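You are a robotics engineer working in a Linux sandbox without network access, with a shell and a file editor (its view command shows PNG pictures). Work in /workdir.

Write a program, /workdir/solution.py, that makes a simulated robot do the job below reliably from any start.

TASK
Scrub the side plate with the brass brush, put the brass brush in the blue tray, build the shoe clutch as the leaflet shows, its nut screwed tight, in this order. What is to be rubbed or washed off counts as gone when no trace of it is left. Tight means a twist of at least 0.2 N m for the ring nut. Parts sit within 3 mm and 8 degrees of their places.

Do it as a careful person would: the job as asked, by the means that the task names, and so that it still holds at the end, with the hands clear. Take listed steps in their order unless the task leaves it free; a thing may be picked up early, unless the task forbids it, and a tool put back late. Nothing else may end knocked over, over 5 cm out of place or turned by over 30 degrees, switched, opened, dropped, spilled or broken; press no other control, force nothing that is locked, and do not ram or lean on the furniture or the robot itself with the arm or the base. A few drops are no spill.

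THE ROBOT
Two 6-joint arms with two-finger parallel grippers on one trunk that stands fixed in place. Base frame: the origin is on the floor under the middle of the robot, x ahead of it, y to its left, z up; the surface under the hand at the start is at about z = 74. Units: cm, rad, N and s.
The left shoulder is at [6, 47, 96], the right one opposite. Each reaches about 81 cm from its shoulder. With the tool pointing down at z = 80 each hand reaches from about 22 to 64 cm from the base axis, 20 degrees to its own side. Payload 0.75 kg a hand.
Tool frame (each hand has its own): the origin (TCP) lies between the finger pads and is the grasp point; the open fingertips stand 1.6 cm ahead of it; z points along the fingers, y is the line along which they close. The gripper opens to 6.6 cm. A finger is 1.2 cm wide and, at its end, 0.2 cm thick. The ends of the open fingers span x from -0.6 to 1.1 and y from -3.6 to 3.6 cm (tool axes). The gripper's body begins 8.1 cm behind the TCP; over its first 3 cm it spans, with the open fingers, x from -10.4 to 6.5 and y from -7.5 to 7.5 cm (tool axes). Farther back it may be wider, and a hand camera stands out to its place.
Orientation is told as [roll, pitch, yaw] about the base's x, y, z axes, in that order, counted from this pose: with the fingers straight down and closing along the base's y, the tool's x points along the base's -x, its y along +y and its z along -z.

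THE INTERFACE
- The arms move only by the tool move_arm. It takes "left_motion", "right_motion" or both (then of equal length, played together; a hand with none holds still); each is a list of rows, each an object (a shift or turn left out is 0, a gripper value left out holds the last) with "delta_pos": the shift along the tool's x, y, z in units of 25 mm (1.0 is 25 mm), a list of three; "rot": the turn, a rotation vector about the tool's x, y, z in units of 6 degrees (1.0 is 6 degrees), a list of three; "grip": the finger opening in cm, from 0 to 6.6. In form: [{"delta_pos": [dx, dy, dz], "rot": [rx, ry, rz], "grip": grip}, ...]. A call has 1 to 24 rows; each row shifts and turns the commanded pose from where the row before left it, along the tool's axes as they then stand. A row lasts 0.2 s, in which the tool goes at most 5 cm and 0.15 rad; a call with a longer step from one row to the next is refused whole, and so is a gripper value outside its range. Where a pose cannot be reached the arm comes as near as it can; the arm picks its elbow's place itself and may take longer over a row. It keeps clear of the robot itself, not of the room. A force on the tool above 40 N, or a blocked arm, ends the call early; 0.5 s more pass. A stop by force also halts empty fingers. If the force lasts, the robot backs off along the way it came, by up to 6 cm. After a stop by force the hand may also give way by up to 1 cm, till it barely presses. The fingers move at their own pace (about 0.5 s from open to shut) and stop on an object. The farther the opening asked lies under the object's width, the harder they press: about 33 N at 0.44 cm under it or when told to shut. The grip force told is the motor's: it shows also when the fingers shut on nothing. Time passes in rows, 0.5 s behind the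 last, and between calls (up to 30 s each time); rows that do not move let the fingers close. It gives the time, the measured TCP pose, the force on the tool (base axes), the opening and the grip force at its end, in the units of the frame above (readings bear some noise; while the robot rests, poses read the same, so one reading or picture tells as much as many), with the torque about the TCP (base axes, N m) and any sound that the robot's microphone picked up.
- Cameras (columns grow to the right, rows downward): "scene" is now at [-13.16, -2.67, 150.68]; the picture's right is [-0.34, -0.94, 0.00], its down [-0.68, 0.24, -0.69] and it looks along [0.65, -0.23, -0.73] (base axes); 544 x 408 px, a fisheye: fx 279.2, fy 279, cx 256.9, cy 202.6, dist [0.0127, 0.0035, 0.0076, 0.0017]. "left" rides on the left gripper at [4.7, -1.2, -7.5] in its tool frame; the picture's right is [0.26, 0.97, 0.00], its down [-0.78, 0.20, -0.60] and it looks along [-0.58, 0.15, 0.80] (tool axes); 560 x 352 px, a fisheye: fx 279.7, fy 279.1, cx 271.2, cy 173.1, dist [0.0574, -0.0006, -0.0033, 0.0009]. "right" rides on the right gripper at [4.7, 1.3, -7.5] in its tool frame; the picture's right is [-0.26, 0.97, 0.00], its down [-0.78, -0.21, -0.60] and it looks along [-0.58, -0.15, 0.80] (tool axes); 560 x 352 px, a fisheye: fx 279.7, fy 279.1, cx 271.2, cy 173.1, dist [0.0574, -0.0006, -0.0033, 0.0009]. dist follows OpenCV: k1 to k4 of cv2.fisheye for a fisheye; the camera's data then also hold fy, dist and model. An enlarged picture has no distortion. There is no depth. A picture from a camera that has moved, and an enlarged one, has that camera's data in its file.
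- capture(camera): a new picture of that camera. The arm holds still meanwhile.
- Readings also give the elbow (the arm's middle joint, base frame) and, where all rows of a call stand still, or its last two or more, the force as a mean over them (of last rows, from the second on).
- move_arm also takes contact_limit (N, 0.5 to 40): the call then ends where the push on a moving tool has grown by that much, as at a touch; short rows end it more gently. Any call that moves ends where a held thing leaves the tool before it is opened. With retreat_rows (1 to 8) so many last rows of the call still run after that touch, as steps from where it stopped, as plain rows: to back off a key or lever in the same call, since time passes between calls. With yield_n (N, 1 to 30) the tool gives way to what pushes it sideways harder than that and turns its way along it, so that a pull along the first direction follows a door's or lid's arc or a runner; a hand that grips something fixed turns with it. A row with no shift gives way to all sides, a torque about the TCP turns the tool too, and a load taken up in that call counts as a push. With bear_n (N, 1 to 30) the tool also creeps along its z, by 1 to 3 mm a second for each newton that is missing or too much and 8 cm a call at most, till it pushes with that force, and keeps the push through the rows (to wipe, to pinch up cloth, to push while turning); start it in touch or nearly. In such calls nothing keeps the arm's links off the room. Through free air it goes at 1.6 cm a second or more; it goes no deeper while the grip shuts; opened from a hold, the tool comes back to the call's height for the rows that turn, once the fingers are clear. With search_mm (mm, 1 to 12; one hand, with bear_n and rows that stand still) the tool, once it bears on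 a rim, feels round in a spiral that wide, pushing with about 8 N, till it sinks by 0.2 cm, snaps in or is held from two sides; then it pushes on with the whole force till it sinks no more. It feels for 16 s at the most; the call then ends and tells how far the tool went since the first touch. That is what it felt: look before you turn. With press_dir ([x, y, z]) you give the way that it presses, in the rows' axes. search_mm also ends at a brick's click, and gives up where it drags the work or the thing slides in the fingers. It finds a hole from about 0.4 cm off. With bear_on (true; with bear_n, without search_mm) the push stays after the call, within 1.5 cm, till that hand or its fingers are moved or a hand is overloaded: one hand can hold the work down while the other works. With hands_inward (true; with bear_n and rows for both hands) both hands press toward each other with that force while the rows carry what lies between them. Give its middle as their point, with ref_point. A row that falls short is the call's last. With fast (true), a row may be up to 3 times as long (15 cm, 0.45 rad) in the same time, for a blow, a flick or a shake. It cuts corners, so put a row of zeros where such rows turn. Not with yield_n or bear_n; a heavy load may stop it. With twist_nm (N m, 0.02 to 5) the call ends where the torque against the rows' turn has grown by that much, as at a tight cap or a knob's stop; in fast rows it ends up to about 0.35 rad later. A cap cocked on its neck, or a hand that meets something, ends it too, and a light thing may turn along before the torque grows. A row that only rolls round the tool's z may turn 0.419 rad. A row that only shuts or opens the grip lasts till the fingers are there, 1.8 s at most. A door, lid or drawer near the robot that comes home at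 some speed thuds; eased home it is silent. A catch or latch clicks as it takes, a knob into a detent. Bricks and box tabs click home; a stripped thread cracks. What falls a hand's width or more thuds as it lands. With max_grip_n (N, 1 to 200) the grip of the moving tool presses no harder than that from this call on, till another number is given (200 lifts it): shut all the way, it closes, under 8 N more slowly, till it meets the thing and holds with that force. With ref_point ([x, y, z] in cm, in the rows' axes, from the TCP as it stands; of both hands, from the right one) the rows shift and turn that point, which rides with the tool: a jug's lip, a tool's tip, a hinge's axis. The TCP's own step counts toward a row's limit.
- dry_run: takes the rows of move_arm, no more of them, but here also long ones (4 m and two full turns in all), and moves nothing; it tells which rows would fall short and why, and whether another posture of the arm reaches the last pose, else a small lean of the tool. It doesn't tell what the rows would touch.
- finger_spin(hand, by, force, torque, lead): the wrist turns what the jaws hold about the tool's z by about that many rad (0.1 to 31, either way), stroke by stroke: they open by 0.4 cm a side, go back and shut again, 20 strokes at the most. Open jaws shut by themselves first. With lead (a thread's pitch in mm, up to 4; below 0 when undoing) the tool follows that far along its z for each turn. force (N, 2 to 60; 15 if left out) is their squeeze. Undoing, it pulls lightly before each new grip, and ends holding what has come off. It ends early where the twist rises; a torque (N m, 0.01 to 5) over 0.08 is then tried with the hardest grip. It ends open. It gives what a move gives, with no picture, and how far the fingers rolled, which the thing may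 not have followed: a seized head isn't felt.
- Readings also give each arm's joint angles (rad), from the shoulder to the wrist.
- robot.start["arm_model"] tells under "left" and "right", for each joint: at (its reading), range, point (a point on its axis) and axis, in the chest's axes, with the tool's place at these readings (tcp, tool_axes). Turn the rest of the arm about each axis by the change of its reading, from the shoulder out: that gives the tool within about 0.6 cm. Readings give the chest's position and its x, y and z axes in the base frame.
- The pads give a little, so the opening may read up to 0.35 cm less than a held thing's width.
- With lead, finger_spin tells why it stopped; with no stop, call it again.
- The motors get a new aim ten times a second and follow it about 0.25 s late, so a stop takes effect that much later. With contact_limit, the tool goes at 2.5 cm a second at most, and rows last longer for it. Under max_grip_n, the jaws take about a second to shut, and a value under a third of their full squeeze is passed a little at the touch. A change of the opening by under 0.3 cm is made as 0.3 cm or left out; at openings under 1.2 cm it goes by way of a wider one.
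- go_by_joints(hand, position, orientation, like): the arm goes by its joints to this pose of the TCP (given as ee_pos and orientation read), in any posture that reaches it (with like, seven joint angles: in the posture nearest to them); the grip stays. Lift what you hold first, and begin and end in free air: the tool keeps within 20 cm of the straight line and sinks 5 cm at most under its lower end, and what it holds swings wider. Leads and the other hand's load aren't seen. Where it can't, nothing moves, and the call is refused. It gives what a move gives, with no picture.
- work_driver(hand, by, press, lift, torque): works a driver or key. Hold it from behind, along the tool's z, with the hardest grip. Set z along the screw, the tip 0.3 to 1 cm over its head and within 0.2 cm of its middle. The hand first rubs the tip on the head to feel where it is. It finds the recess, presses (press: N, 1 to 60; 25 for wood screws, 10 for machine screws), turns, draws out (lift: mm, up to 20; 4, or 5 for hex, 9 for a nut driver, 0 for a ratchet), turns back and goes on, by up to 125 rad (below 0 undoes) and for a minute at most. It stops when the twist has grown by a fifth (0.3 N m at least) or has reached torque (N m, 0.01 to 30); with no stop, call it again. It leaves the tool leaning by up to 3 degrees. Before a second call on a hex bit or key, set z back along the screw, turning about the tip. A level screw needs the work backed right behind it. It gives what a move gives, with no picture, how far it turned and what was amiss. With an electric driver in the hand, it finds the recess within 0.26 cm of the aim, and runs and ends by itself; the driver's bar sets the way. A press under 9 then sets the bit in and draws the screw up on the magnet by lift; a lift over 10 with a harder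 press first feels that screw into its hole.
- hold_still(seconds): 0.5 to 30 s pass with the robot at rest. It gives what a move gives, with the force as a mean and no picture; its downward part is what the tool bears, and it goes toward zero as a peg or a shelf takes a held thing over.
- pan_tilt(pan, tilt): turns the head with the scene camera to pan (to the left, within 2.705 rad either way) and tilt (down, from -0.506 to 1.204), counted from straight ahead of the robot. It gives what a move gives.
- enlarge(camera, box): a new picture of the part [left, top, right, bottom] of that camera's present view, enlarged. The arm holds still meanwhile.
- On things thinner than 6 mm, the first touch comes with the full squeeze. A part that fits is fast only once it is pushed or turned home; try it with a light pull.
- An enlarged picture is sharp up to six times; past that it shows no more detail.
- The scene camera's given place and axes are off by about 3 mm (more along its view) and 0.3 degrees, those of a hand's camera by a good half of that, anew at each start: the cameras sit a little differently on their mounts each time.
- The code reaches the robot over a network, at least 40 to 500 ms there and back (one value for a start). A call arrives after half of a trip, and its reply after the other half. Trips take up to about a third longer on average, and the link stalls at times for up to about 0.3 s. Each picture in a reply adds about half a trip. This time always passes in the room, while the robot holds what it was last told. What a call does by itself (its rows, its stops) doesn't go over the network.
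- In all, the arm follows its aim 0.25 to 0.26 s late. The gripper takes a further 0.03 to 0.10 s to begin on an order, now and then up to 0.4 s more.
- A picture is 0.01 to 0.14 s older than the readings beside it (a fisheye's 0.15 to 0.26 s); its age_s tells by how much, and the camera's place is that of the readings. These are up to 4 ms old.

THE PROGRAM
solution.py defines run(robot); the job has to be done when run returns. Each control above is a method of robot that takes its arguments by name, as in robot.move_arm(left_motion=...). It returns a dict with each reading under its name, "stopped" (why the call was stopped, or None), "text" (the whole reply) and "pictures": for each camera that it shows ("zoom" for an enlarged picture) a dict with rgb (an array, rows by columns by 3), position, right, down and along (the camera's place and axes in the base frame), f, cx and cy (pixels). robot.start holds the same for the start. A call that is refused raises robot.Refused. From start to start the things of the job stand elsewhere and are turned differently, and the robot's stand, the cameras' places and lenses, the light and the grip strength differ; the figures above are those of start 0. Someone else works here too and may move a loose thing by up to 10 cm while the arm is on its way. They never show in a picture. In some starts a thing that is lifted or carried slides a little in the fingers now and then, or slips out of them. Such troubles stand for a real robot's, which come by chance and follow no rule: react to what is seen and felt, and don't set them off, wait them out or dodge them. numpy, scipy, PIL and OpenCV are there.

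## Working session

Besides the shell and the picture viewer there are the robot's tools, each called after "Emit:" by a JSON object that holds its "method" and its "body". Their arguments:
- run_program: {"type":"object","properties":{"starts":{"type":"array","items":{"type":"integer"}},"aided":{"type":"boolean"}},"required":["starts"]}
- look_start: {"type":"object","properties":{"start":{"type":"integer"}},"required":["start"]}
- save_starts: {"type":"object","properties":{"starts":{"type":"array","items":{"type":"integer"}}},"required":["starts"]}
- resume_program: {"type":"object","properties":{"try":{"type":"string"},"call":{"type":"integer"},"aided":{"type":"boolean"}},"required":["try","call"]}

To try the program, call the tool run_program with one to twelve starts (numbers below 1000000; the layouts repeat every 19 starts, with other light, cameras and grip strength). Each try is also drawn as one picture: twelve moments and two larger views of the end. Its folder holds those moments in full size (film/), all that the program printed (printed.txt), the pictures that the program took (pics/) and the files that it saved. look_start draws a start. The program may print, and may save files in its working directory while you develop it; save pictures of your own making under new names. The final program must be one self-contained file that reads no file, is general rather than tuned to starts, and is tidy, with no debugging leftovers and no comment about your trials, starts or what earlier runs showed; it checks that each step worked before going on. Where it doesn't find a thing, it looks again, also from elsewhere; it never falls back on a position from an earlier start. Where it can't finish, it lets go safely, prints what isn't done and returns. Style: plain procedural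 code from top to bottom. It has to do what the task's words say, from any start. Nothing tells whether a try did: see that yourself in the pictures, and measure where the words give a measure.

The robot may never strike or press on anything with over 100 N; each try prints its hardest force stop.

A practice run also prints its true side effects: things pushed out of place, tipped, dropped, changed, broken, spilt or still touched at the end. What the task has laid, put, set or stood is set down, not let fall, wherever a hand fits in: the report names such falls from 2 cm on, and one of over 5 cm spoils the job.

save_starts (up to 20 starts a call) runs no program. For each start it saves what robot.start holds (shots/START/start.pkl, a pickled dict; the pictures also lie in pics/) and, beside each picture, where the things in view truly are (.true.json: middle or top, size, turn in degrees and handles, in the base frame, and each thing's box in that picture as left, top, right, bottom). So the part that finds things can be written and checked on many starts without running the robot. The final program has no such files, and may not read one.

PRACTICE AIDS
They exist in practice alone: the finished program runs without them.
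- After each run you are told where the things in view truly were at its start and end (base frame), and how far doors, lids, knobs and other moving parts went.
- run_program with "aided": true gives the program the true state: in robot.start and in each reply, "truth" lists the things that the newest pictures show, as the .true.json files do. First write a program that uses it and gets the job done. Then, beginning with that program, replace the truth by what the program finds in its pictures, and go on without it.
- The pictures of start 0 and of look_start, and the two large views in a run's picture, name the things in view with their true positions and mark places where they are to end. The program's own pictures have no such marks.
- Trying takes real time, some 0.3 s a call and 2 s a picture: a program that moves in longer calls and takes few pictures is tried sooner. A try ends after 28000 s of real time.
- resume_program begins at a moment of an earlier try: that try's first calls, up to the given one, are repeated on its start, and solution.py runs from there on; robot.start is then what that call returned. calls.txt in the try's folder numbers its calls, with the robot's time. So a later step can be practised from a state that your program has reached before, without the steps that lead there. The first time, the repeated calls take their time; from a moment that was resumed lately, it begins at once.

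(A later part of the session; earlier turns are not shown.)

```bash
cd /workdir; python3 -c "
import json,pickle
for i in range(8,19):
    s=pickle.load(open(f'shots/{i}/start.pkl','rb'))
    print('---',i, s['left_ee_pos'], s['right_ee_pos'], s['right_orientation'], s['head pan, tilt'])
    seen=set()
    for c in ['scene','left','right']:
      for t in json.load(open(f'shots/{i}/pics/000_{c}.true.json'))['things']:
        k=(t['name'],tuple(t.get('centre',t.get('top',[]))))
        if k in seen: continue
        seen.add(k)
        if t['name'] in ('tin','side plate','blue tray') or t['name'].startswith('drive'): continue
        if 'size' not in t: print(t); continue
        print('  ',t['name'][:14].ljust(14),t.get('centre'),t['yaw'],t.get('tilt'),t.get('foot_top_z'))
"
```

```text
--- 8 [31.33, 16.31, 105.51] [33.92, -9.48, 96.96] [-0.012, 0.007, 0.005] [-0.281, 0.84]
   brass brush    [34.7, -4.3, 76.1] 45.0 14 [73.0, 79.2]
   clutch shoe    [47.6, -10.5, 75.9] -38.0 0 [75.2, 76.7]
   clutch shoe    [42.1, -18.2, 75.9] -38.0 0 [75.2, 76.7]
   clutch shoe    [33.0, -18.8, 75.9] 175.0 0 [75.2, 76.7]
   clutch drum    [56.5, -22.2, 77.6] 0.0 0 [75.2, 80.0]
   ring nut       [39.6, 24.9, 75.8] -92.0 0 [75.2, 76.4]
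   shoe clutch bo [47.8, 3.0, 75.4] -90.0 0 [74.0, 76.8]
--- 9 [26.64, 11.19, 106.4] [31.18, -16.55, 106.33] [-0.007, 0.01, 0.004] [-0.024, 1.201]
   brass brush    [62.8, -8.7, 76.3] -88.0 6 [73.8, 78.8]
   clutch shoe    [36.1, -21.3, 75.9] 62.0 0 [75.2, 76.7]
   clutch shoe    [37.3, -8.1, 75.9] 45.0 0 [75.2, 76.7]
   clutch shoe    [33.4, -30.4, 75.9] 38.0 0 [75.2, 76.7]
   clutch drum    [49.7, -22.2, 77.6] 12.0 0 [75.2, 80.0]
   ring nut       [49.0, 3.4, 75.8] 25.0 0 [75.2, 76.4]
   shoe clutch bo [47.8, -7.0, 75.4] -90.0 0 [74.0, 76.8]
--- 10 [36.23, 20.81, 100.27] [34.5, -7.11, 100.18] [-0.014, 0.01, 0.003] [0.047, 1.196]
   brass brush    [40.6, -0.1, 76.3] 85.0 6 [73.8, 78.8]
   clutch shoe    [32.6, -1.3, 75.9] 56.0 0 [75.2, 76.7]
   clutch shoe    [44.8, -20.1, 75.9] 20.0 0 [75.2, 76.7]
   clutch shoe    [34.6, -22.0, 75.9] -37.0 0 [75.2, 76.7]
   clutch drum    [57.8, -22.5, 77.6] 7.0 0 [75.2, 80.0]
   ring nut       [32.5, -9.0, 75.8] -27.0 0 [75.2, 76.4]
   shoe clutch bo [47.8, 3.0, 75.4] -90.0 0 [74.0, 76.8]
   orange washing [64.5, 43.8, 78.2] -93.0 0 [74.0, 82.5]
{'name': 'blue work shirt', 'centre': [66.8, 44.5, 78.8], 'corners': [[56.2, 36.5, 74.6], [74.1, 37.7, 80.5], [74.4, 53.2, 74.7], [52.2, 51.5, 75.1]], 'top_z': 88.8, 'own_corners': [[66.4, 53.9, 74.8], [68.7, 43.3, 74.6], [54.2, 53.1, 75.6], [73.1, 51.1, 74.5]], 'lies_open': 0.12, 'neck': [62.9, 33.5, 74.8], 'box': [130, 38, 182, 93]}
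--- 11 [27.03, 10.19, 108.52] [31.15, -16.66, 108.0] [-0.012, 0.007, 0.003] [-0.126, 1.201]
   brass brush    [35.9, 2.5, 76.0] 19.0 90 [75.2, 76.8]
   clutch shoe    [47.5, -15.6, 75.9] -38.0 0 [75.2, 76.7]
   clutch shoe    [40.7, -25.4, 75.9] 54.0 0 [75.2, 76.7]
   clutch shoe    [30.9, -21.8, 75.7] 15.0 19 [74.0, 77.4]
   clutch drum    [55.1, -29.7, 77.3] 35.0 10 [73.6, 81.1]
   ring nut       [54.4, 8.3, 75.8] 149.0 0 [75.2, 76.4]
   shoe clutch bo [47.8, -2.0, 75.4] -90.0 0 [74.0, 76.8]
--- 12 [37.31, 25.25, 100.92] [38.82, -15.11, 96.93] [-0.01, 0.012, 0.003] [0.075, 0.583]
   brass brush    [39.0, -2.5, 76.0] -106.0 90 [75.2, 76.8]
   clutch shoe    [47.5, -10.6, 75.9] -38.0 0 [75.2, 76.7]
   clutch shoe    [46.6, -24.4, 75.4] 50.0 26 [73.0, 77.7]
   clutch shoe    [32.5, -17.2, 75.9] -95.0 0 [75.2, 76.7]
   clutch drum    [58.7, -13.9, 77.6] -173.0 0 [75.2, 80.0]
   ring nut       [32.5, 23.9, 75.8] -77.0 0 [75.2, 76.4]
   shoe clutch bo [47.8, 3.0, 75.4] -90.0 0 [74.0, 76.8]
   orange washing [67.0, 43.3, 78.2] -94.0 0 [74.0, 82.5]
{'name': 'blue work shirt', 'centre': [69.3, 44.0, 78.8], 'corners': [[58.5, 36.3, 74.6], [76.4, 37.1, 80.5], [77.0, 52.5, 74.7], [54.8, 51.3, 75.2]], 'top_z': 88.8, 'own_corners': [[69.1, 53.5, 74.8], [71.1, 42.8, 74.6], [56.8, 52.9, 75.6], [75.8, 50.5, 74.5]], 'lies_open': 0.12, 'neck': [65.2, 33.1, 74.8], 'box': [138, 216, 188, 265]}
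   shoe clutch le [79.5, -4.5, 87.3] -83.0 0 [74.0, 100.5]
--- 13 [31.55, 15.93, 109.76] [34.44, -7.43, 103.48] [-0.014, 0.011, 0.002] [-0.119, 0.731]
   brass brush    [34.0, 3.3, 76.8] -122.0 0 [75.2, 78.4]
   clutch shoe    [32.5, -14.2, 75.9] -73.0 0 [75.2, 76.7]
   clutch shoe    [42.0, -18.3, 75.9] -38.0 0 [75.2, 76.7]
   clutch shoe    [31.5, -23.8, 75.5] 14.0 37 [72.7, 78.4]
   clutch drum    [57.5, -16.2, 77.6] -90.0 0 [75.2, 80.0]
   ring nut       [57.6, -7.5, 75.8] -175.0 0 [75.2, 76.4]
   shoe clutch bo [47.8, 3.0, 75.4] -90.0 0 [74.0, 76.8]
--- 14 [32.24, 14.46, 102.68] [31.17, -16.59, 110.0] [-0.009, 0.01, 0.003] [-0.436, 1.044]
   brass brush    [36.6, -9.5, 76.3] -53.0 6 [73.8, 78.8]
   clutch shoe    [47.5, -15.6, 75.9] -38.0 0 [75.2, 76.7]
   clutch shoe    [41.0, -28.8, 75.7] 81.0 25 [73.8, 77.5]
   clutch shoe    [32.1, -22.4, 75.9] -78.0 0 [75.2, 76.7]
   clutch drum    [57.5, -21.2, 77.6] -90.0 0 [75.2, 80.0]
   ring nut       [30.4, 13.5, 75.4] -90.0 90 [73.8, 77.0]
   shoe clutch bo [47.8, -2.0, 75.4] -90.0 0 [74.0, 76.8]
--- 15 [36.77, 35.15, 102.01] [38.42, -62.8, 96.34] [0.012, 0.024, -0.003] [0.337, 1.009]
   brass brush    [41.5, 7.8, 76.8] -90.0 0 [75.2, 78.4]
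   clutch shoe    [52.6, -0.5, 75.9] -38.0 0 [75.2, 76.7]
   clutch shoe    [50.1, -9.8, 75.9] 109.0 0 [75.2, 76.7]
   clutch shoe    [40.0, -12.8, 75.9] -71.0 0 [75.2, 76.7]
   clutch drum    [62.5, -6.2, 77.6] -90.0 0 [75.2, 80.0]
   ring nut       [56.2, 28.5, 75.8] 108.0 0 [75.2, 76.4]
   shoe clutch bo [52.8, 13.0, 75.4] -90.0 0 [74.0, 76.8]
--- 16 [26.32, 11.99, 108.6] [33.92, -9.35, 99.41] [-0.012, 0.01, 0.005] [0.07, 1.101]
   brass brush    [37.3, 1.0, 76.8] -90.0 0 [75.2, 78.4]
   clutch shoe    [46.4, -19.6, 75.9] 25.0 0 [75.2, 76.7]
   clutch shoe    [31.0, 3.7, 75.6] -19.0 26 [73.5, 77.7]
   clutch shoe    [38.0, -17.8, 75.9] -158.0 0 [75.2, 76.7]
   clutch drum    [57.5, -16.2, 77.6] -90.0 0 [75.2, 80.0]
   ring nut       [58.7, 15.9, 75.8] -139.0 0 [75.2, 76.4]
   shoe clutch bo [47.8, 3.0, 75.4] -90.0 0 [74.0, 76.8]
--- 17 [32.32, 14.3, 104.58] [26.04, -12.42, 109.47] [-0.012, 0.007, 0.003] [-0.258, 0.552]
   brass brush    [43.2, -1.4, 76.8] -45.0 0 [75.2, 78.4]
   clutch shoe    [43.2, -14.5, 75.9] 149.0 0 [75.2, 76.7]
   clutch shoe    [50.9, -29.2, 75.6] -15.0 15 [74.0, 77.3]
   clutch shoe    [36.8, -25.1, 75.9] -146.0 0 [75.2, 76.7]
   clutch drum    [62.5, -21.2, 77.6] -90.0 0 [75.2, 80.0]
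   ring nut       [51.8, 8.9, 75.8] -160.0 0 [75.2, 76.4]
   shoe clutch bo [52.8, -2.0, 75.4] -90.0 0 [74.0, 76.8]
--- 18 [31.08, 16.9, 107.61] [34.36, -7.99, 102.42] [-0.014, 0.01, 0.002] [0.384, 0.813]
   brass brush    [37.7, -3.9, 75.9] -52.0 12 [72.6, 79.2]
   clutch shoe    [52.0, -9.1, 75.9] 177.0 0 [75.2, 76.7]
   clutch shoe    [49.9, -24.8, 75.4] 16.0 17 [73.6, 77.2]
   clutch shoe    [41.7, -24.2, 75.6] 98.0 19 [74.0, 77.2]
   clutch drum    [62.5, -16.2, 77.6] -90.0 0 [75.2, 80.0]
   ring nut       [51.6, 16.0, 75.8] 109.0 0 [75.2, 76.4]
   shoe clutch bo [52.8, 3.0, 75.4] -90.0 0 [74.0, 76.8]
```

```bash
cd /workdir; cat > solution.py <<'EOF'
import numpy as np, pickle
from PIL import Image
def run(robot):
    print([m for m in dir(robot) if not m.startswith('_')])
    r=robot.pan_tilt(pan=0.0,tilt=0.75)
    print(r['text']); print(r['pictures'].keys())
    for box in ([190,110,330,215],[195,115,265,168],[255,115,325,168],[195,160,265,213],[255,160,325,213],[170,200,370,350]):
        r=robot.enlarge(camera='scene',box=box)
        print(r['text'])
        print({a:(b if a!='rgb' else b.shape) for a,b in r['pictures']['zoom'].items()})
EOF
```

```text
(no output)
```

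Emit:
{"method": "run_program", "body": {"starts": [15], "aided": true}}

```text
start 15: the program ran to its end; ended at 2 s after 7 calls; force stops 0; side effects: none; picture: runs/002_start15/film.png
truly, at the start (base frame, cm): brass brush middle [41.5, 7.8, 76.8], turned -90.0 degrees; side plate middle [43.0, 27.6, 76.7], turned -90.0 degrees; tin top [58.1, 35.2, 75.6], turned -90.0 degrees; clutch shoe middle [52.6, -0.5, 75.9], turned -38.0 degrees; clutch shoe middle [50.1, -9.8, 75.9], turned 109.0 degrees; clutch shoe middle [40.0, -12.8, 75.9], turned -71.0 degrees; clutch drum middle [62.5, -6.2, 77.6], turned -90.0 degrees; ring nut middle [56.2, 28.5, 75.8], turned 108.0 degrees; blue tray middle [58.1, 35.2, 76.1], turned -90.0 degrees; shoe clutch board middle [52.8, 13.0, 75.4], turned -90.0 degrees; drive plate on its holder middle [58.3, 13.0, 80.1], turned -90.0 degrees
truly, at the end (base frame, cm): brass brush middle [41.5, 7.8, 76.8], turned -90.0 degrees; side plate middle [43.0, 27.6, 76.7], turned -90.0 degrees; tin top [58.1, 35.2, 75.6], turned -90.0 degrees; clutch shoe middle [52.6, -0.5, 75.9], turned -38.0 degrees; clutch shoe middle [50.1, -9.8, 75.9], turned 109.0 degrees; clutch shoe middle [40.0, -12.8, 75.9], turned -71.0 degrees; clutch drum middle [62.5, -6.2, 77.6], turned -90.0 degrees; ring nut middle [56.2, 28.5, 75.8], turned 108.0 degrees; blue tray middle [58.1, 35.2, 76.1], turned -90.0 degrees; shoe clutch board middle [52.8, 13.0, 75.4], turned -90.0 degrees; drive plate on its holder middle [58.3, 13.0, 80.1], turned -90.0 degrees
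e: [-0.07, -0.29, -0.01]
left_grip_width: 6.6
left_grip_force: 0.0
left_joint angles: [0.367, -0.079, 0.0, 1.798, 0.002, 1.438, 0.365]
left_elbow: [9.3, 45.7, 126.41]
right_ee_pos: [38.37, -62.78, 96.35]
right_orientation: [0.014, 0.028, -0.004]
right_contact_force: [-0.3, -0.2, -0.6]
right_torque: [-0.03, 0.18, 0.02]
right_grip_width: 6.6
right_grip_force: 0.0
right_joint angles: [-0.454, 0.072, 0.0, 1.81, 0.0, 1.292, -0.452]
right_elbow: [13.29, -50.59, 125.47]
chest position: [-0.01, -0.01, 95.99]
chest axes: [[1.0, 0.0, 0.0], [0.0, 1.0, 0.0], [0.0, 0.0, 1.0]]
head pan, tilt: [-0.002, 0.749]
dict_keys([])
3.67 times; it has an f, cx and cy of its own
{'position': array([-1.241e+01, -1.000e-02,  1.512e+02]), 'right': array([-0.0015, -1.    ,  0.    ]), 'down': array([-0.6809,  0.001 , -0.7324]), 'along': array([ 0.7324, -0.0011, -0.6809]), 'f': 1023.3, 'cx': 259.2, 'cy': 428.7, 'age_s': 0.184, 'rgb': (544, 544, 3)}
7.27 times; it has an f, cx and cy of its own
{'position': array([-1.241e+01, -1.000e-02,  1.512e+02]), 'right': array([-0.0015, -1.    ,  0.    ]), 'down': array([-0.6809,  0.001 , -0.7324]), 'along': array([ 0.7324, -0.0011, -0.6809]), 'f': 2029.4, 'cx': 477.4, 'cy': 732.8, 'age_s': 0.197, 'rgb': (544, 544, 3)}
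7.27 times; it has an f, cx and cy of its own
{'position': array([-1.241e+01, -1.000e-02,  1.512e+02]), 'right': array([-0.0015, -1.    ,  0.    ]), 'down': array([-0.6809,  0.001 , -0.7324]), 'along': array([ 0.7324, -0.0011, -0.6809]), 'f': 2029.4, 'cx': 17.8, 'cy': 733.7, 'age_s': 0.177, 'rgb': (544, 544, 3)}
7.27 times; it has an f, cx and cy of its own
{'position': array([-1.241e+01, -1.000e-02,  1.512e+02]), 'right': array([-0.0015, -1.    ,  0.    ]), 'down': array([-0.6809,  0.001 , -0.7324]), 'along': array([ 0.7324, -0.0011, -0.6809]), 'f': 2029.4, 'cx': 472.8, 'cy': 392.1, 'age_s': 0.19, 'rgb': (544, 544, 3)}
7.27 times; it has an f, cx and cy of its own
{'position': array([-1.241e+01, -1.000e-02,  1.512e+02]), 'right': array([-0.0015, -1.    ,  0.    ]), 'down': array([-0.6809,  0.001 , -0.7324]), 'along': array([ 0.7324, -0.0011, -0.6809]), 'f': 2029.4, 'cx': 24.2, 'cy': 392.1, 'age_s': 0.18, 'rgb': (544, 544, 3)}
2.35 times; it has an f, cx and cy of its own
{'position': array([-1.241e+01, -1.000e-02,  1.512e+02]), 'right': array([-0.0015, -1.    ,  0.    ]), 'down': array([-0.6809,  0.001 , -0.7324]), 'along': array([ 0.7324, -0.0011, -0.6809]), 'f': 657.2, 'cx': 232.7, 'cy': 72.2, 'age_s': 0.183, 'rgb': (544, 544, 3)}
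```

```bash
cd /workdir; ls -R runs/002_start15; head -c 600 runs/002_start15/printed.txt; cat runs/002_start15/calls.txt; python3 -c "
from PIL import Image
import glob
fs=sorted(glob.glob('runs/002_start15/pics/*zoom.png'))
W=Image.new('RGB',(544*3,544*2))
for j,f in enumerate(fs): W.paste(Image.open(f),((j%3)*544,(j//3)*544))
W.save('v/a.png')
"
```

```text
runs/002_start15:
calls.txt
film
film.png
pics
printed.txt
solution.py

runs/002_start15/film:
00_0s.png
01_0s.png
02_0s.png
03_0s.png
04_0s.png
05_0s.png
06_2s.png
07_2s.png
08_2s.png
09_2s.png
10_2s.png
11_2s.png

runs/002_start15/pics:
000_left.json
000_left.png
000_right.json
000_right.png
000_scene.json
000_scene.png
002_zoom.json
002_zoom.png
003_zoom.json
003_zoom.png
004_zoom.json
004_zoom.png
005_zoom.json
005_zoom.png
006_zoom.json
006_zoom.png
007_zoom.json
007_zoom.png
['Refused', 'start']
t: 1.3
left_ee_pos: [36.75, 35.15, 102.01]
left_orientation: [0.003, 0.014, 0.0]
left_contact_force: [-3.2, 1.0, -1.6]
left_torque: [-0.07, -0.29, -0.01]
left_grip_width: 6.6
left_grip_force: 0.0
left_joint angles: [0.367, -0.079, 0.0, 1.798, 0.002, 1.438, 0.365]
left_elbow: [9.3, 45.7, 126.41]
right_ee_pos: [38.37, -62.78, 96.35]
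right_orientation: [0.014, 0.028, -0.004]
right_contact_force: [-0.3, -0.2, -0.6]
right_torque: [-0.03, 0.18, 0.02]
right_grip_width: 6.6
right_grip_force: 0.0
right_joint angles: [-0.454, 0.072, 0.0, 1.81, 0.0, 1.292, -0.452]
right_elbow: [13.291 1.3 s pan_tilt
2 1.4 s enlarge
3 1.6 s enlarge
4 1.8 s enlarge
5 2.0 s enlarge
6 2.1 s enlarge
7 2.3 s enlarge
```

View /workdir/v/a.png

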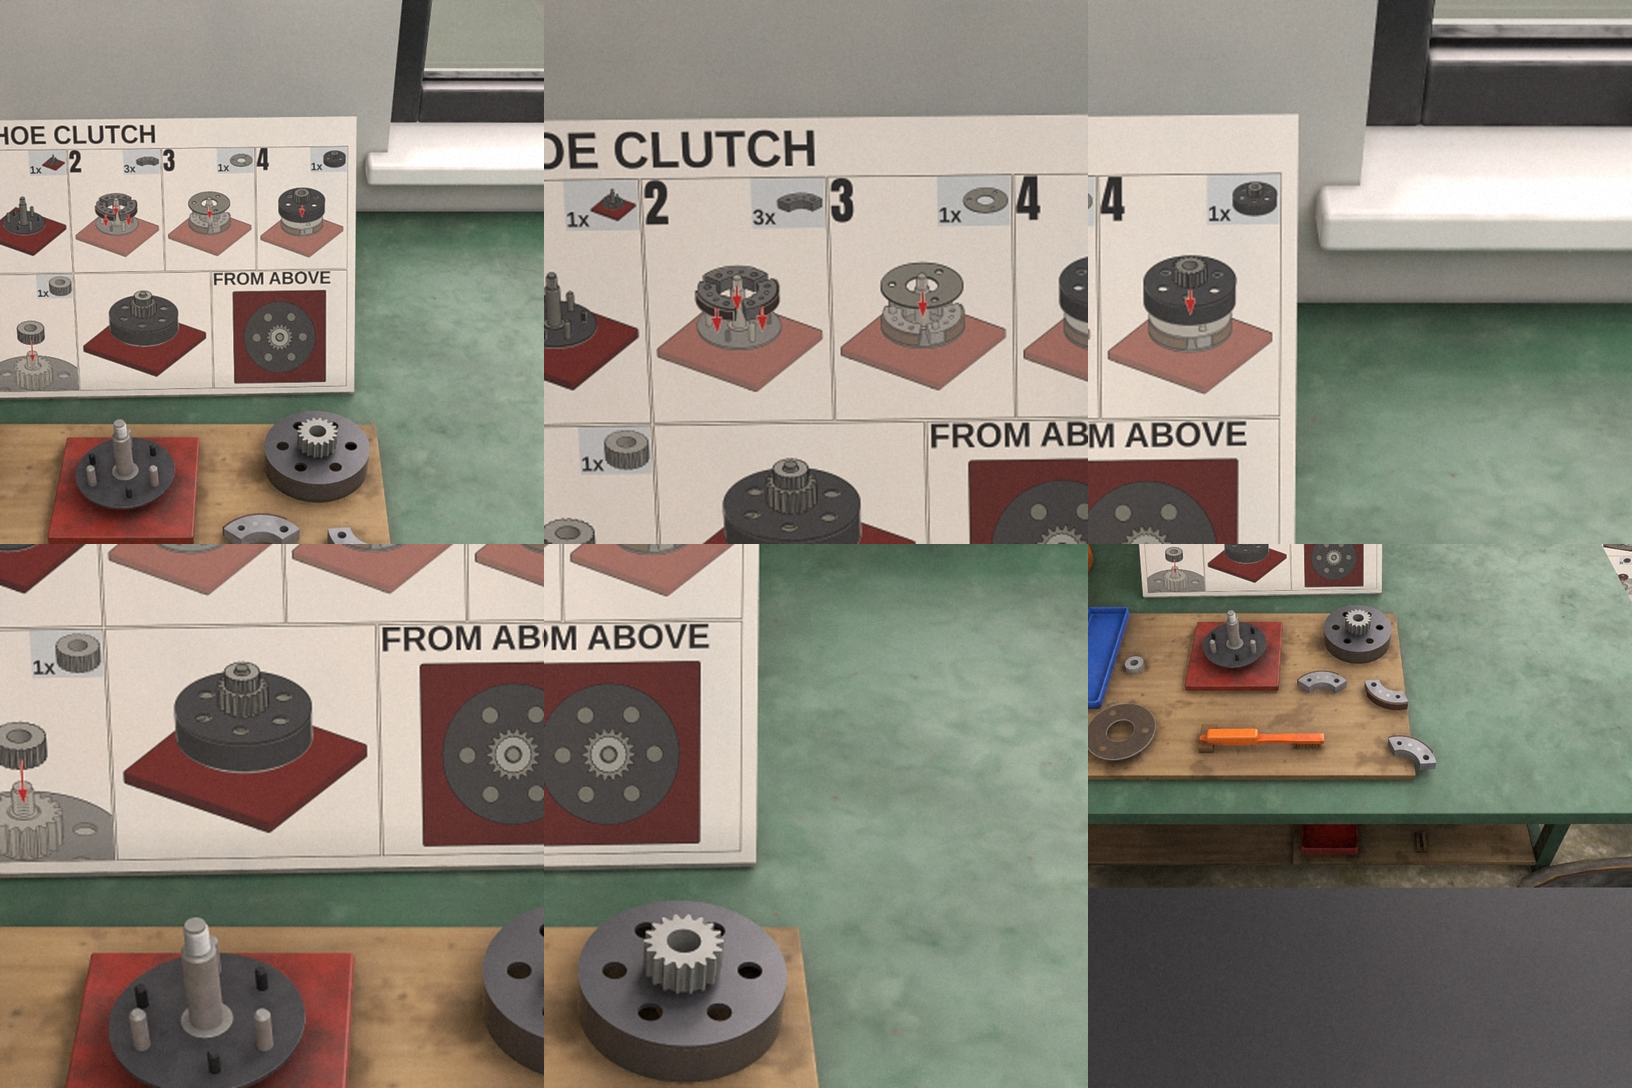

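View /workdir/runs/002_start15/film.png

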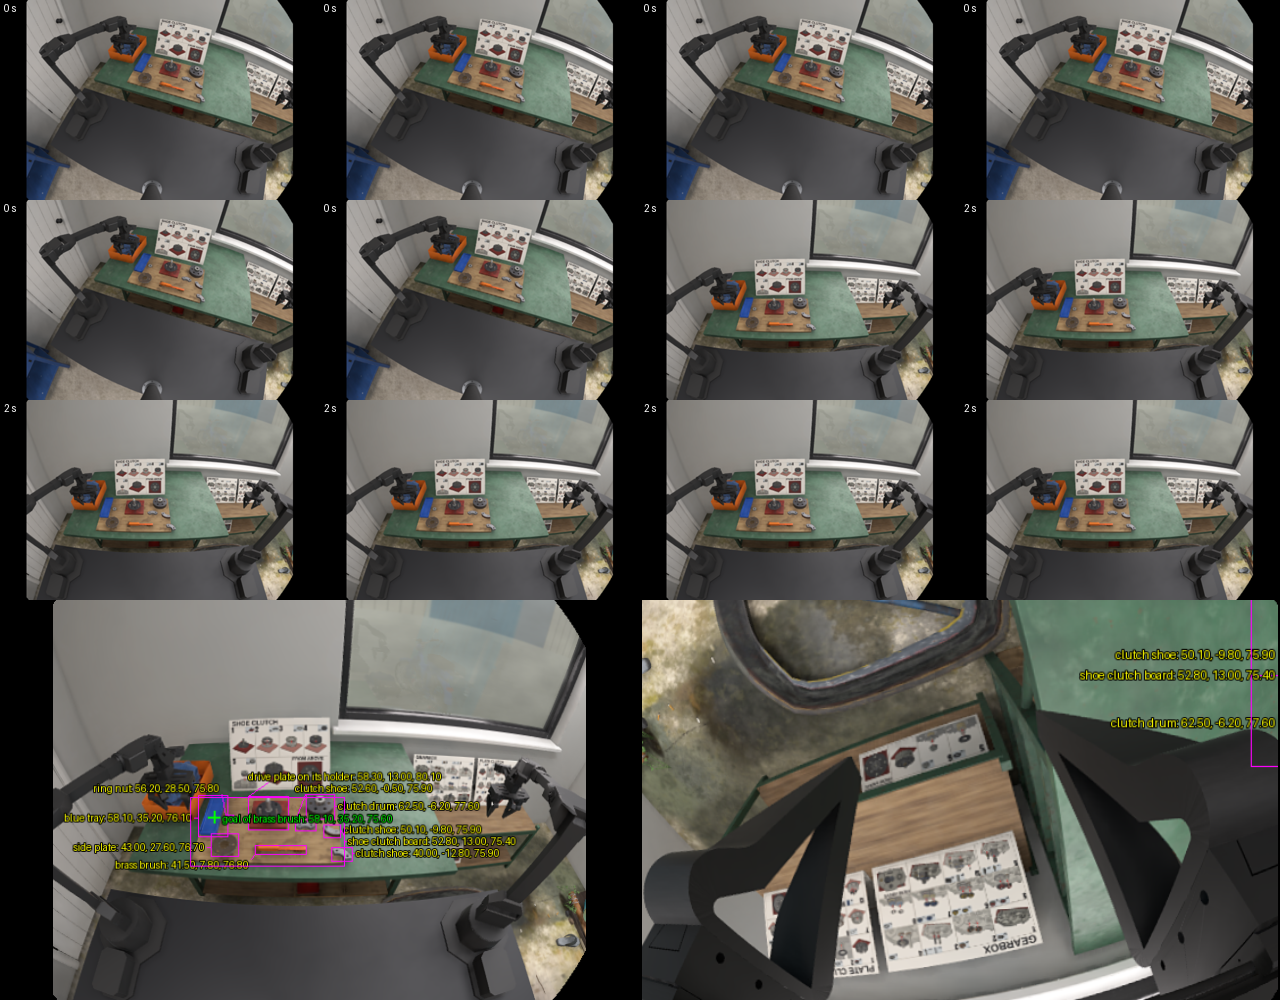

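```bash
cd /workdir; cat > lib0.py <<'EOF'
import numpy as np, pickle, time
from scipy.spatial.transform import Rotation as Rot
R0=np.diag([-1.,1,-1])
def rmat(o): return Rot.from_euler('xyz',o).as_matrix()@R0
def pose(r,h): return np.array(r[h+'_ee_pos'],float), rmat(r[h+'_orientation'])
def down(yaw=0,pitch=0,roll=0): return Rot.from_euler('xyz',[roll,pitch,yaw]).as_matrix()@R0
def rows_to(p,R,p1,R1,grip=None,step=4.0,ang=0.13,n=None):
    rv=Rot.from_matrix(R.T@R1).as_rotvec()
    if n is None: n=int(max(1,np.ceil(np.linalg.norm(p1-p)/step),np.ceil(np.linalg.norm(rv)/ang)))
    rows=[]
    for i in range(n):
        Ri=R@Rot.from_rotvec(rv*i/n).as_matrix()
        row={'delta_pos':(Ri.T@(p1-p)/n/2.5).tolist(),'rot':(rv/n/np.radians(6)).tolist()}
        if grip is not None: row['grip']=grip
        rows.append(row)
    return rows
def project(pic,P):
    d=np.asarray(P,float)-pic['position']
    x,y,z=d@pic['right'],d@pic['down'],d@pic['along']
    if pic.get('model')=='fisheye':
        r=np.hypot(x,y); th=np.arctan2(r,z); k=pic['dist']
        td=th*(1+k[0]*th**2+k[1]*th**4+k[2]*th**6+k[3]*th**8)
        s=td/np.maximum(r,1e-9)
        return np.stack([pic['cx']+pic['f']*x*s,pic['cy']+pic['fy']*y*s],-1)
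    return np.stack([pic['cx']+pic['f']*x/z,pic['cy']+pic['f']*y/z],-1)
EOF
cat > explore1.py <<'EOF'
def run(robot):
    S={'r':robot.start}
    def show(r,h): print(r['t'],h,r[h+'_ee_pos'],r[h+'_orientation'],r[h+'_contact_force'],r[h+'_joint angles'],r['stopped'],list(r['pictures']))
    r=robot.pan_tilt(pan=0.15,tilt=0.85)
    r=robot.capture(camera='scene'); sc=r['pictures']['scene']; print(r['text'])
    T=r['truth']; 
    T=T['things'] if isinstance(T,dict) else T
    print(T)
    for t in T:
        if 'centre' in t and t['name'] in ('brass brush','side plate','clutch shoe','ring nut','drive plate on its holder','clutch drum'):
            u,v=project(sc,t['centre'])
            robot.enlarge(camera='scene',box=[int(u-30),int(v-30),int(u+30),int(v+30)])
    r=robot.hold_still(seconds=0.5)
    p,R=pose(r,'left')
    for tgt,Rt in (([56,13,95],down(0,0)),([58,13,92],down(0,-0.6)),([43,27.6,84],down(0,0)),([43,27.6,84],down(0,-0.6)),([52.6,0,82],down(0,-0.6))):
        tgt=np.array(tgt,float)
        mid=np.array([*((p+tgt)[:2]/2),95])
        r=robot.move_arm(left_motion=rows_to(p,R,mid,R)+rows_to(mid,R,tgt,Rt)); p,R=tgt,Rt
        show(r,'left'); print(r['text'])
        r=robot.capture(camera='left')
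        r=robot.enlarge(camera='left',box=[180,20,360,200])
        r=robot.move_arm(left_motion=[{'delta_pos':[0,0,0]}]); show(r,'left')
EOF
cat lib0.py explore1.py > solution.py
```

```text
(no output)
```

Emit:
{"method": "run_program", "body": {"starts": [15], "aided": true}}

```text
start 15: the program ran to its end; ended at 18 s after 31 calls; force stops 0; side effects: none; picture: runs/003_start15/film.png
truly, at the start (base frame, cm): brass brush middle [41.5, 7.8, 76.8], turned -90.0 degrees; side plate middle [43.0, 27.6, 76.7], turned -90.0 degrees; tin top [58.1, 35.2, 75.6], turned -90.0 degrees; clutch shoe middle [52.6, -0.5, 75.9], turned -38.0 degrees; clutch shoe middle [50.1, -9.8, 75.9], turned 109.0 degrees; clutch shoe middle [40.0, -12.8, 75.9], turned -71.0 degrees; clutch drum middle [62.5, -6.2, 77.6], turned -90.0 degrees; ring nut middle [56.2, 28.5, 75.8], turned 108.0 degrees; blue tray middle [58.1, 35.2, 76.1], turned -90.0 degrees; shoe clutch board middle [52.8, 13.0, 75.4], turned -90.0 degrees; drive plate on its holder middle [58.3, 13.0, 80.1], turned -90.0 degrees
truly, at the end (base frame, cm): brass brush middle [41.5, 7.8, 76.8], turned -90.0 degrees; side plate middle [43.0, 27.6, 76.7], turned -90.0 degrees; tin top [58.1, 35.2, 75.6], turned -90.0 degrees; clutch shoe middle [52.6, -0.5, 75.9], turned -38.0 degrees; clutch shoe middle [50.1, -9.8, 75.9], turned 109.0 degrees; clutch shoe middle [40.0, -12.8, 75.9], turned -71.0 degrees; clutch drum middle [62.5, -6.2, 77.6], turned -90.0 degrees; ring nut middle [56.2, 28.5, 75.8], turned 108.0 degrees; blue tray middle [58.1, 35.2, 76.1], turned -90.0 degrees; shoe clutch board middle [52.8, 13.0, 75.4], turned -90.0 degrees; drive plate on its holder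 middle [58.3, 13.0, 80.1], turned -90.0 degrees
.25, 29.9, 96.11] [0.012, 0.607, 0.011] [12.1, -5.5, -2.6] [0.384, 0.405, 0.0, 1.461, 0.218, 1.845, 0.387] None []
14.3 left [42.11, 30.02, 104.26] [0.0, 0.595, -0.004] [-14.6, 5.2, -5.5] [0.346, 0.531, 0.0, 0.976, 0.234, 2.19, 0.424] None []
t: 14.3
left_ee_pos: [42.11, 30.02, 104.26]
left_orientation: [0.0, 0.595, -0.004]
left_contact_force: [-14.6, 5.2, -5.5]
left_torque: [0.01, -0.27, 0.04]
left_grip_width: 6.6
left_grip_force: 0.1
left_joint angles: [0.346, 0.531, 0.0, 0.976, 0.234, 2.19, 0.424]
left_elbow: [25.11, 40.1, 118.79]
left hand out of reach, approached as far as the arm can: row 3 (row 3: joint 5 at its end (1 is at the shoulder); short by 1.9 cm and 0.0 rad)
right_ee_pos: [38.37, -62.82, 96.34]
right_orientation: [0.014, 0.026, -0.004]
right_contact_force: [0.8, -0.3, 0.7]
right_torque: [0.04, 0.18, 0.0]
right_grip_width: 6.6
right_grip_force: 0.1
right_joint angles: [-0.456, 0.072, 0.0, 1.812, 0.002, 1.29, -0.454]
right_elbow: [13.29, -50.59, 125.47]
left joints allow a turn about the tool's z of: [3.491, -2.618]
chest position: [-0.01, -0.01, 95.99]
chest axes: [[1.0, 0.0, 0.0], [0.0, 1.0, 0.0], [0.0, 0.0, 1.0]]
head pan, tilt: [0.148, 0.852]
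15.5 left [42.13, 30.02, 104.28] [0.0, 0.595, -0.004] [-14.1, 4.4, -4.3] [0.346, 0.532, 0.0, 0.972, 0.234, 2.192, 0.424] None []
16.3 left [42.33, 29.89, 104.13] [0.0, 0.595, 0.002] [-9.6, 3.3, -2.5] [0.346, 0.545, 0.0, 0.958, 0.236, 2.196, 0.429] None []
t: 16.3
left_ee_pos: [42.33, 29.89, 104.13]
left_orientation: [0.0, 0.595, 0.002]
left_contact_force: [-9.6, 3.3, -2.5]
left_torque: [-0.01, 0.09, -0.04]
left_grip_width: 6.6
left_grip_force: 0.0
left_joint angles: [0.346, 0.545, 0.0, 0.958, 0.236, 2.196, 0.429]
left_elbow: [25.4, 40.01, 118.59]
left hand out of reach, approached as far as the arm can: row 1 (row 1: joint 5 at its end (1 is at the shoulder); short by 3.2 cm and 0.0 rad)
right_ee_pos: [38.37, -62.82, 96.33]
right_orientation: [0.016, 0.026, -0.004]
right_contact_force: [0.4, 0.0, 1.1]
right_torque: [0.06, 0.18, 0.01]
right_grip_width: 6.6
right_grip_force: 0.1
right_joint angles: [-0.456, 0.072, 0.0, 1.812, 0.002, 1.29, -0.454]
right_elbow: [13.29, -50.59, 125.47]
left joints allow a turn about the tool's z of: [3.491, -2.618]
chest position: [-0.01, -0.01, 95.99]
chest axes: [[1.0, 0.0, 0.0], [0.0, 1.0, 0.0], [0.0, 0.0, 1.0]]
head pan, tilt: [0.148, 0.852]
17.5 left [42.34, 29.88, 104.13] [0.0, 0.595, 0.002] [-7.2, 3.4, -1.6] [0.346, 0.545, 0.0, 0.956, 0.236, 2.194, 0.429] None []
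```

```bash
cd /workdir; grep -E "^[0-9.]+ left|reach" runs/003_start15/printed.txt; cat > mont.py <<'EOF'
import sys,glob
from PIL import Image, ImageDraw
def mont(fs,out,cols=3,size=None):
    ims=[Image.open(f).convert('RGB') for f in fs]
    if size: ims=[im.resize((size,int(size*im.height/im.width)),Image.LANCZOS) for im in ims]
    w=max(i.width for i in ims);h=max(i.height for i in ims)
    W=Image.new('RGB',(w*cols,h*((len(ims)+cols-1)//cols)))
    for j,(im,f) in enumerate(zip(ims,fs)):
        ImageDraw.Draw(im).text((3,3),f.split('/')[-1],fill=(255,255,0))
        W.paste(im,((j%cols)*w,(j//cols)*h))
    W.save(out)
if __name__=='__main__':
    out=sys.argv[1]; cols=int(sys.argv[2]); size=int(sys.argv[3])
    mont(sys.argv[4:],out,cols,size or None)
EOF
ls runs/003_start15/pics/*.png; python3 mont.py v/a.png 3 0 $(ls runs/003_start15/pics/*zoom.png | head -8 | sed -n '1,3p;6,8p')
```

```text
6.5 left [54.04, 15.41, 94.96] [0.0, -0.002, 0.0] [3.9, -2.3, 2.4] [0.581, 1.005, 0.0, 0.298, 0.0, 1.836, 0.581] None []
left hand out of reach, approached as far as the arm can: row 9 (row 9: the arm is stretched; short by 3.2 cm and 0.0 rad)
7.7 left [54.04, 15.4, 94.94] [0.0, -0.002, 0.0] [1.6, -1.2, 1.7] [0.581, 1.007, 0.0, 0.297, 0.0, 1.836, 0.581] None []
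8.5 left [54.03, 15.4, 94.92] [0.0, -0.002, 0.0] [2.5, 0.5, 2.4] [0.581, 1.007, 0.0, 0.298, 0.0, 1.836, 0.581] None []
left hand out of reach, approached as far as the arm can: row 1 (row 1: the arm is stretched; short by 1.0 cm and 0.0 rad)
9.7 left [54.05, 15.41, 94.9] [0.0, -0.002, 0.0] [2.4, -1.4, 2.7] [0.581, 1.007, 0.0, 0.298, 0.0, 1.836, 0.581] None []
12.0 left [37.36, 29.9, 96.08] [0.014, 0.606, 0.01] [12.5, -6.2, -1.4] [0.384, 0.407, 0.0, 1.457, 0.216, 1.845, 0.387] None []
13.1 left [37.25, 29.9, 96.11] [0.012, 0.607, 0.011] [12.1, -5.5, -2.6] [0.384, 0.405, 0.0, 1.461, 0.218, 1.845, 0.387] None []
14.3 left [42.11, 30.02, 104.26] [0.0, 0.595, -0.004] [-14.6, 5.2, -5.5] [0.346, 0.531, 0.0, 0.976, 0.234, 2.19, 0.424] None []
left hand out of reach, approached as far as the arm can: row 3 (row 3: joint 5 at its end (1 is at the shoulder); short by 1.9 cm and 0.0 rad)
15.5 left [42.13, 30.02, 104.28] [0.0, 0.595, -0.004] [-14.1, 4.4, -4.3] [0.346, 0.532, 0.0, 0.972, 0.234, 2.192, 0.424] None []
16.3 left [42.33, 29.89, 104.13] [0.0, 0.595, 0.002] [-9.6, 3.3, -2.5] [0.346, 0.545, 0.0, 0.958, 0.236, 2.196, 0.429] None []
left hand out of reach, approached as far as the arm can: row 1 (row 1: joint 5 at its end (1 is at the shoulder); short by 3.2 cm and 0.0 rad)
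17.5 left [42.34, 29.88, 104.13] [0.0, 0.595, 0.002] [-7.2, 3.4, -1.6] [0.346, 0.545, 0.0, 0.956, 0.236, 2.194, 0.429] None []
runs/003_start15/pics/000_left.png
runs/003_start15/pics/000_right.png
runs/003_start15/pics/000_scene.png
runs/003_start15/pics/002_scene.png
runs/003_start15/pics/003_zoom.png
runs/003_start15/pics/004_zoom.png
runs/003_start15/pics/005_zoom.png
runs/003_start15/pics/006_zoom.png
runs/003_start15/pics/007_zoom.png
runs/003_start15/pics/008_zoom.png
runs/003_start15/pics/009_zoom.png
runs/003_start15/pics/010_zoom.png
runs/003_start15/pics/014_left.png
runs/003_start15/pics/015_zoom.png
runs/003_start15/pics/018_left.png
runs/003_start15/pics/019_zoom.png
runs/003_start15/pics/023_left.png
runs/003_start15/pics/024_zoom.png
runs/003_start15/pics/027_left.png
runs/003_start15/pics/028_zoom.png
runs/003_start15/pics/031_left.png
runs/003_start15/pics/032_zoom.png
```

View /workdir/v/a.png

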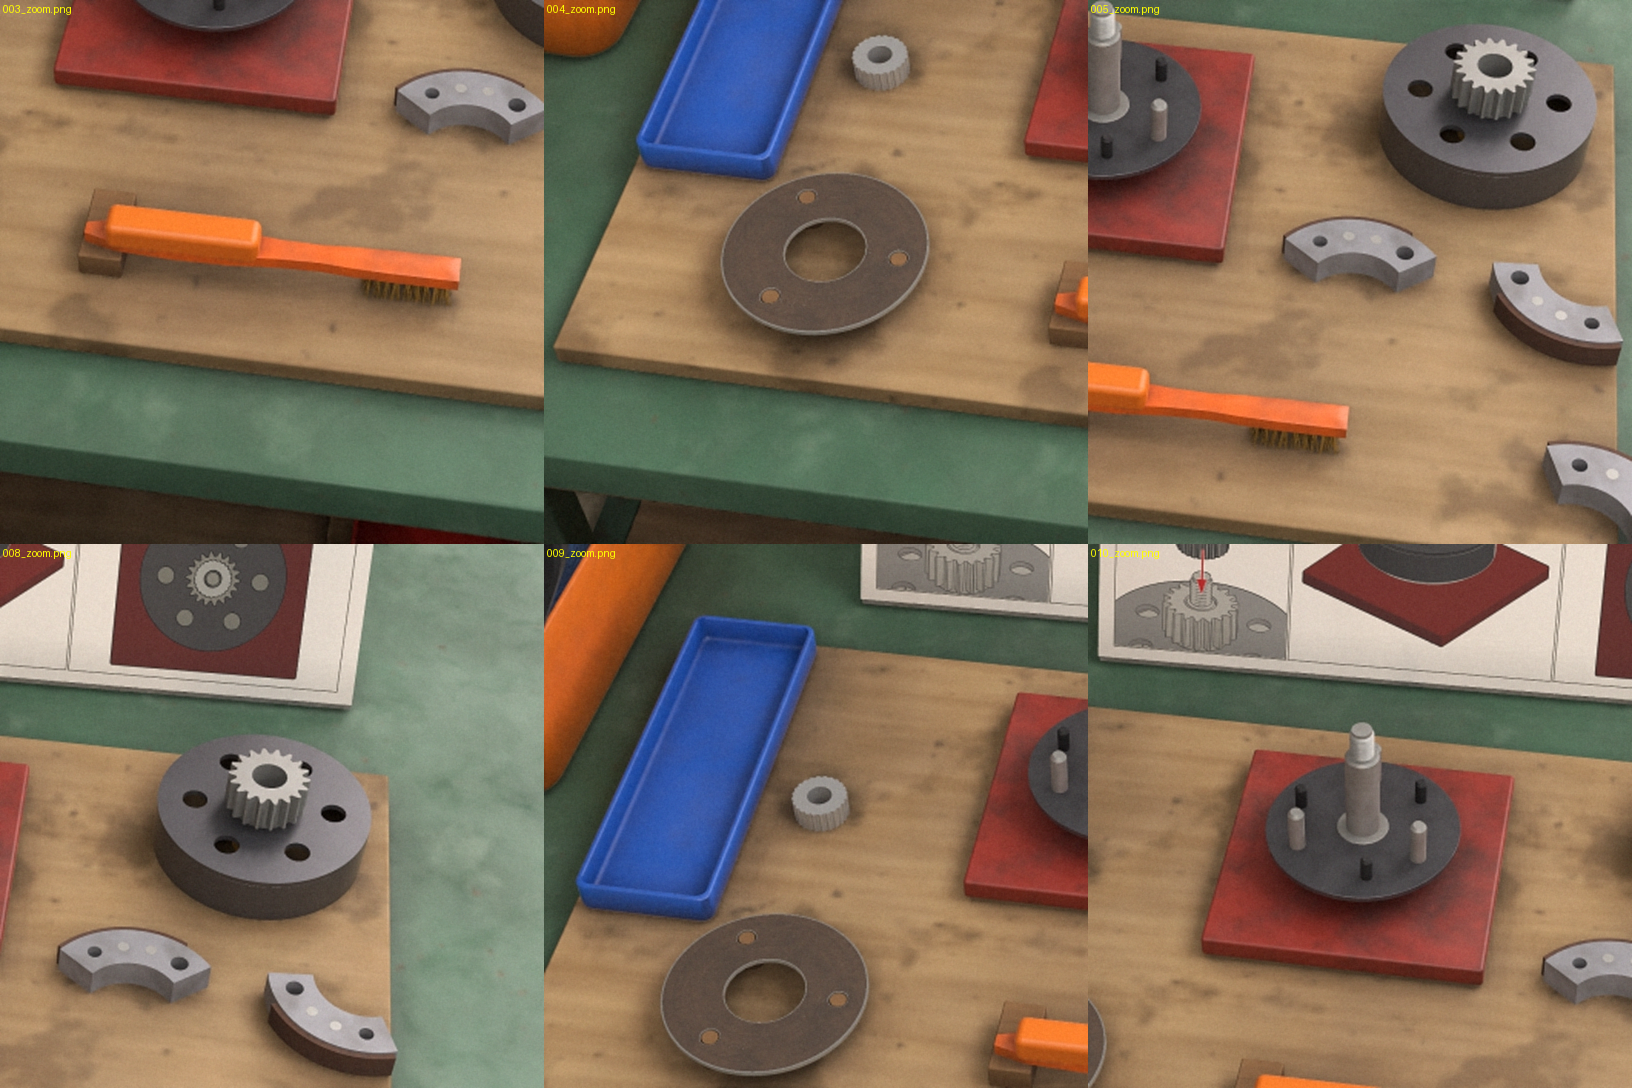

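```bash
cd /workdir; python3 mont.py v/a.png 3 0 runs/003_start15/pics/{014_left,023_left,027_left,015_zoom,024_zoom,028_zoom}.png; sed -n 1,60p runs/003_start15/printed.txt | cut -c1-300 | tail -45
```

```text
right_contact_force: [1.8, -0.9, 1.8]
right_torque: [0.06, 0.35, 0.01]
right_grip_width: 6.6
right_grip_force: 0.0
right_joint angles: [-0.456, 0.072, 0.0, 1.81, 0.002, 1.292, -0.454]
right_elbow: [13.29, -50.59, 125.47]
left joints allow a turn about the tool's z of: [3.491, -2.443]
chest position: [-0.01, -0.01, 95.99]
chest axes: [[1.0, 0.0, 0.0], [0.0, 1.0, 0.0], [0.0, 0.0, 1.0]]
head pan, tilt: [0.148, 0.852]
7.7 left [54.04, 15.4, 94.94] [0.0, -0.002, 0.0] [1.6, -1.2, 1.7] [0.581, 1.007, 0.0, 0.297, 0.0, 1.836, 0.581] None []
8.5 left [54.03, 15.4, 94.92] [0.0, -0.002, 0.0] [2.5, 0.5, 2.4] [0.581, 1.007, 0.0, 0.298, 0.0, 1.836, 0.581] None []
t: 8.5
left_ee_pos: [54.03, 15.4, 94.92]
left_orientation: [0.0, -0.002, 0.0]
left_contact_force: [2.5, 0.5, 2.4]
left_torque: [-0.01, 0.13, -0.06]
left_grip_width: 6.6
left_grip_force: 0.1
left_joint angles: [0.581, 1.007, 0.0, 0.298, 0.0, 1.836, 0.581]
left_elbow: [29.82, 31.32, 106.99]
left hand out of reach, approached as far as the arm can: row 1 (row 1: the arm is stretched; short by 1.0 cm and 0.0 rad)
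right_ee_pos: [38.37, -62.82, 96.36]
right_orientation: [0.014, 0.026, -0.004]
right_contact_force: [2.4, -0.2, 1.9]
right_torque: [0.07, 0.27, 0.01]
right_grip_width: 6.6
right_grip_force: 0.0
right_joint angles: [-0.456, 0.072, 0.0, 1.81, 0.002, 1.292, -0.454]
right_elbow: [13.29, -50.59, 125.47]
left joints allow a turn about the tool's z of: [3.491, -2.443]
chest position: [-0.01, -0.01, 95.99]
chest axes: [[1.0, 0.0, 0.0], [0.0, 1.0, 0.0], [0.0, 0.0, 1.0]]
head pan, tilt: [0.148, 0.852]
9.7 left [54.05, 15.41, 94.9] [0.0, -0.002, 0.0] [2.4, -1.4, 2.7] [0.581, 1.007, 0.0, 0.298, 0.0, 1.836, 0.581] None []
12.0 left [37.36, 29.9, 96.08] [0.014, 0.606, 0.01] [12.5, -6.2, -1.4] [0.384, 0.407, 0.0, 1.457, 0.216, 1.845, 0.387] None []
t: 12.0
left_ee_pos: [37.36, 29.9, 96.08]
left_orientation: [0.014, 0.606, 0.01]
left_contact_force: [12.5, -6.2, -1.4]
left_torque: [0.03, -0.32, 0.04]
left_grip_width: 6.6
left_grip_force: 0.0
left_joint angles: [0.384, 0.407, 0.0, 1.457, 0.216, 1.845, 0.387]
left_elbow: [22.08, 40.52, 121.2]
```

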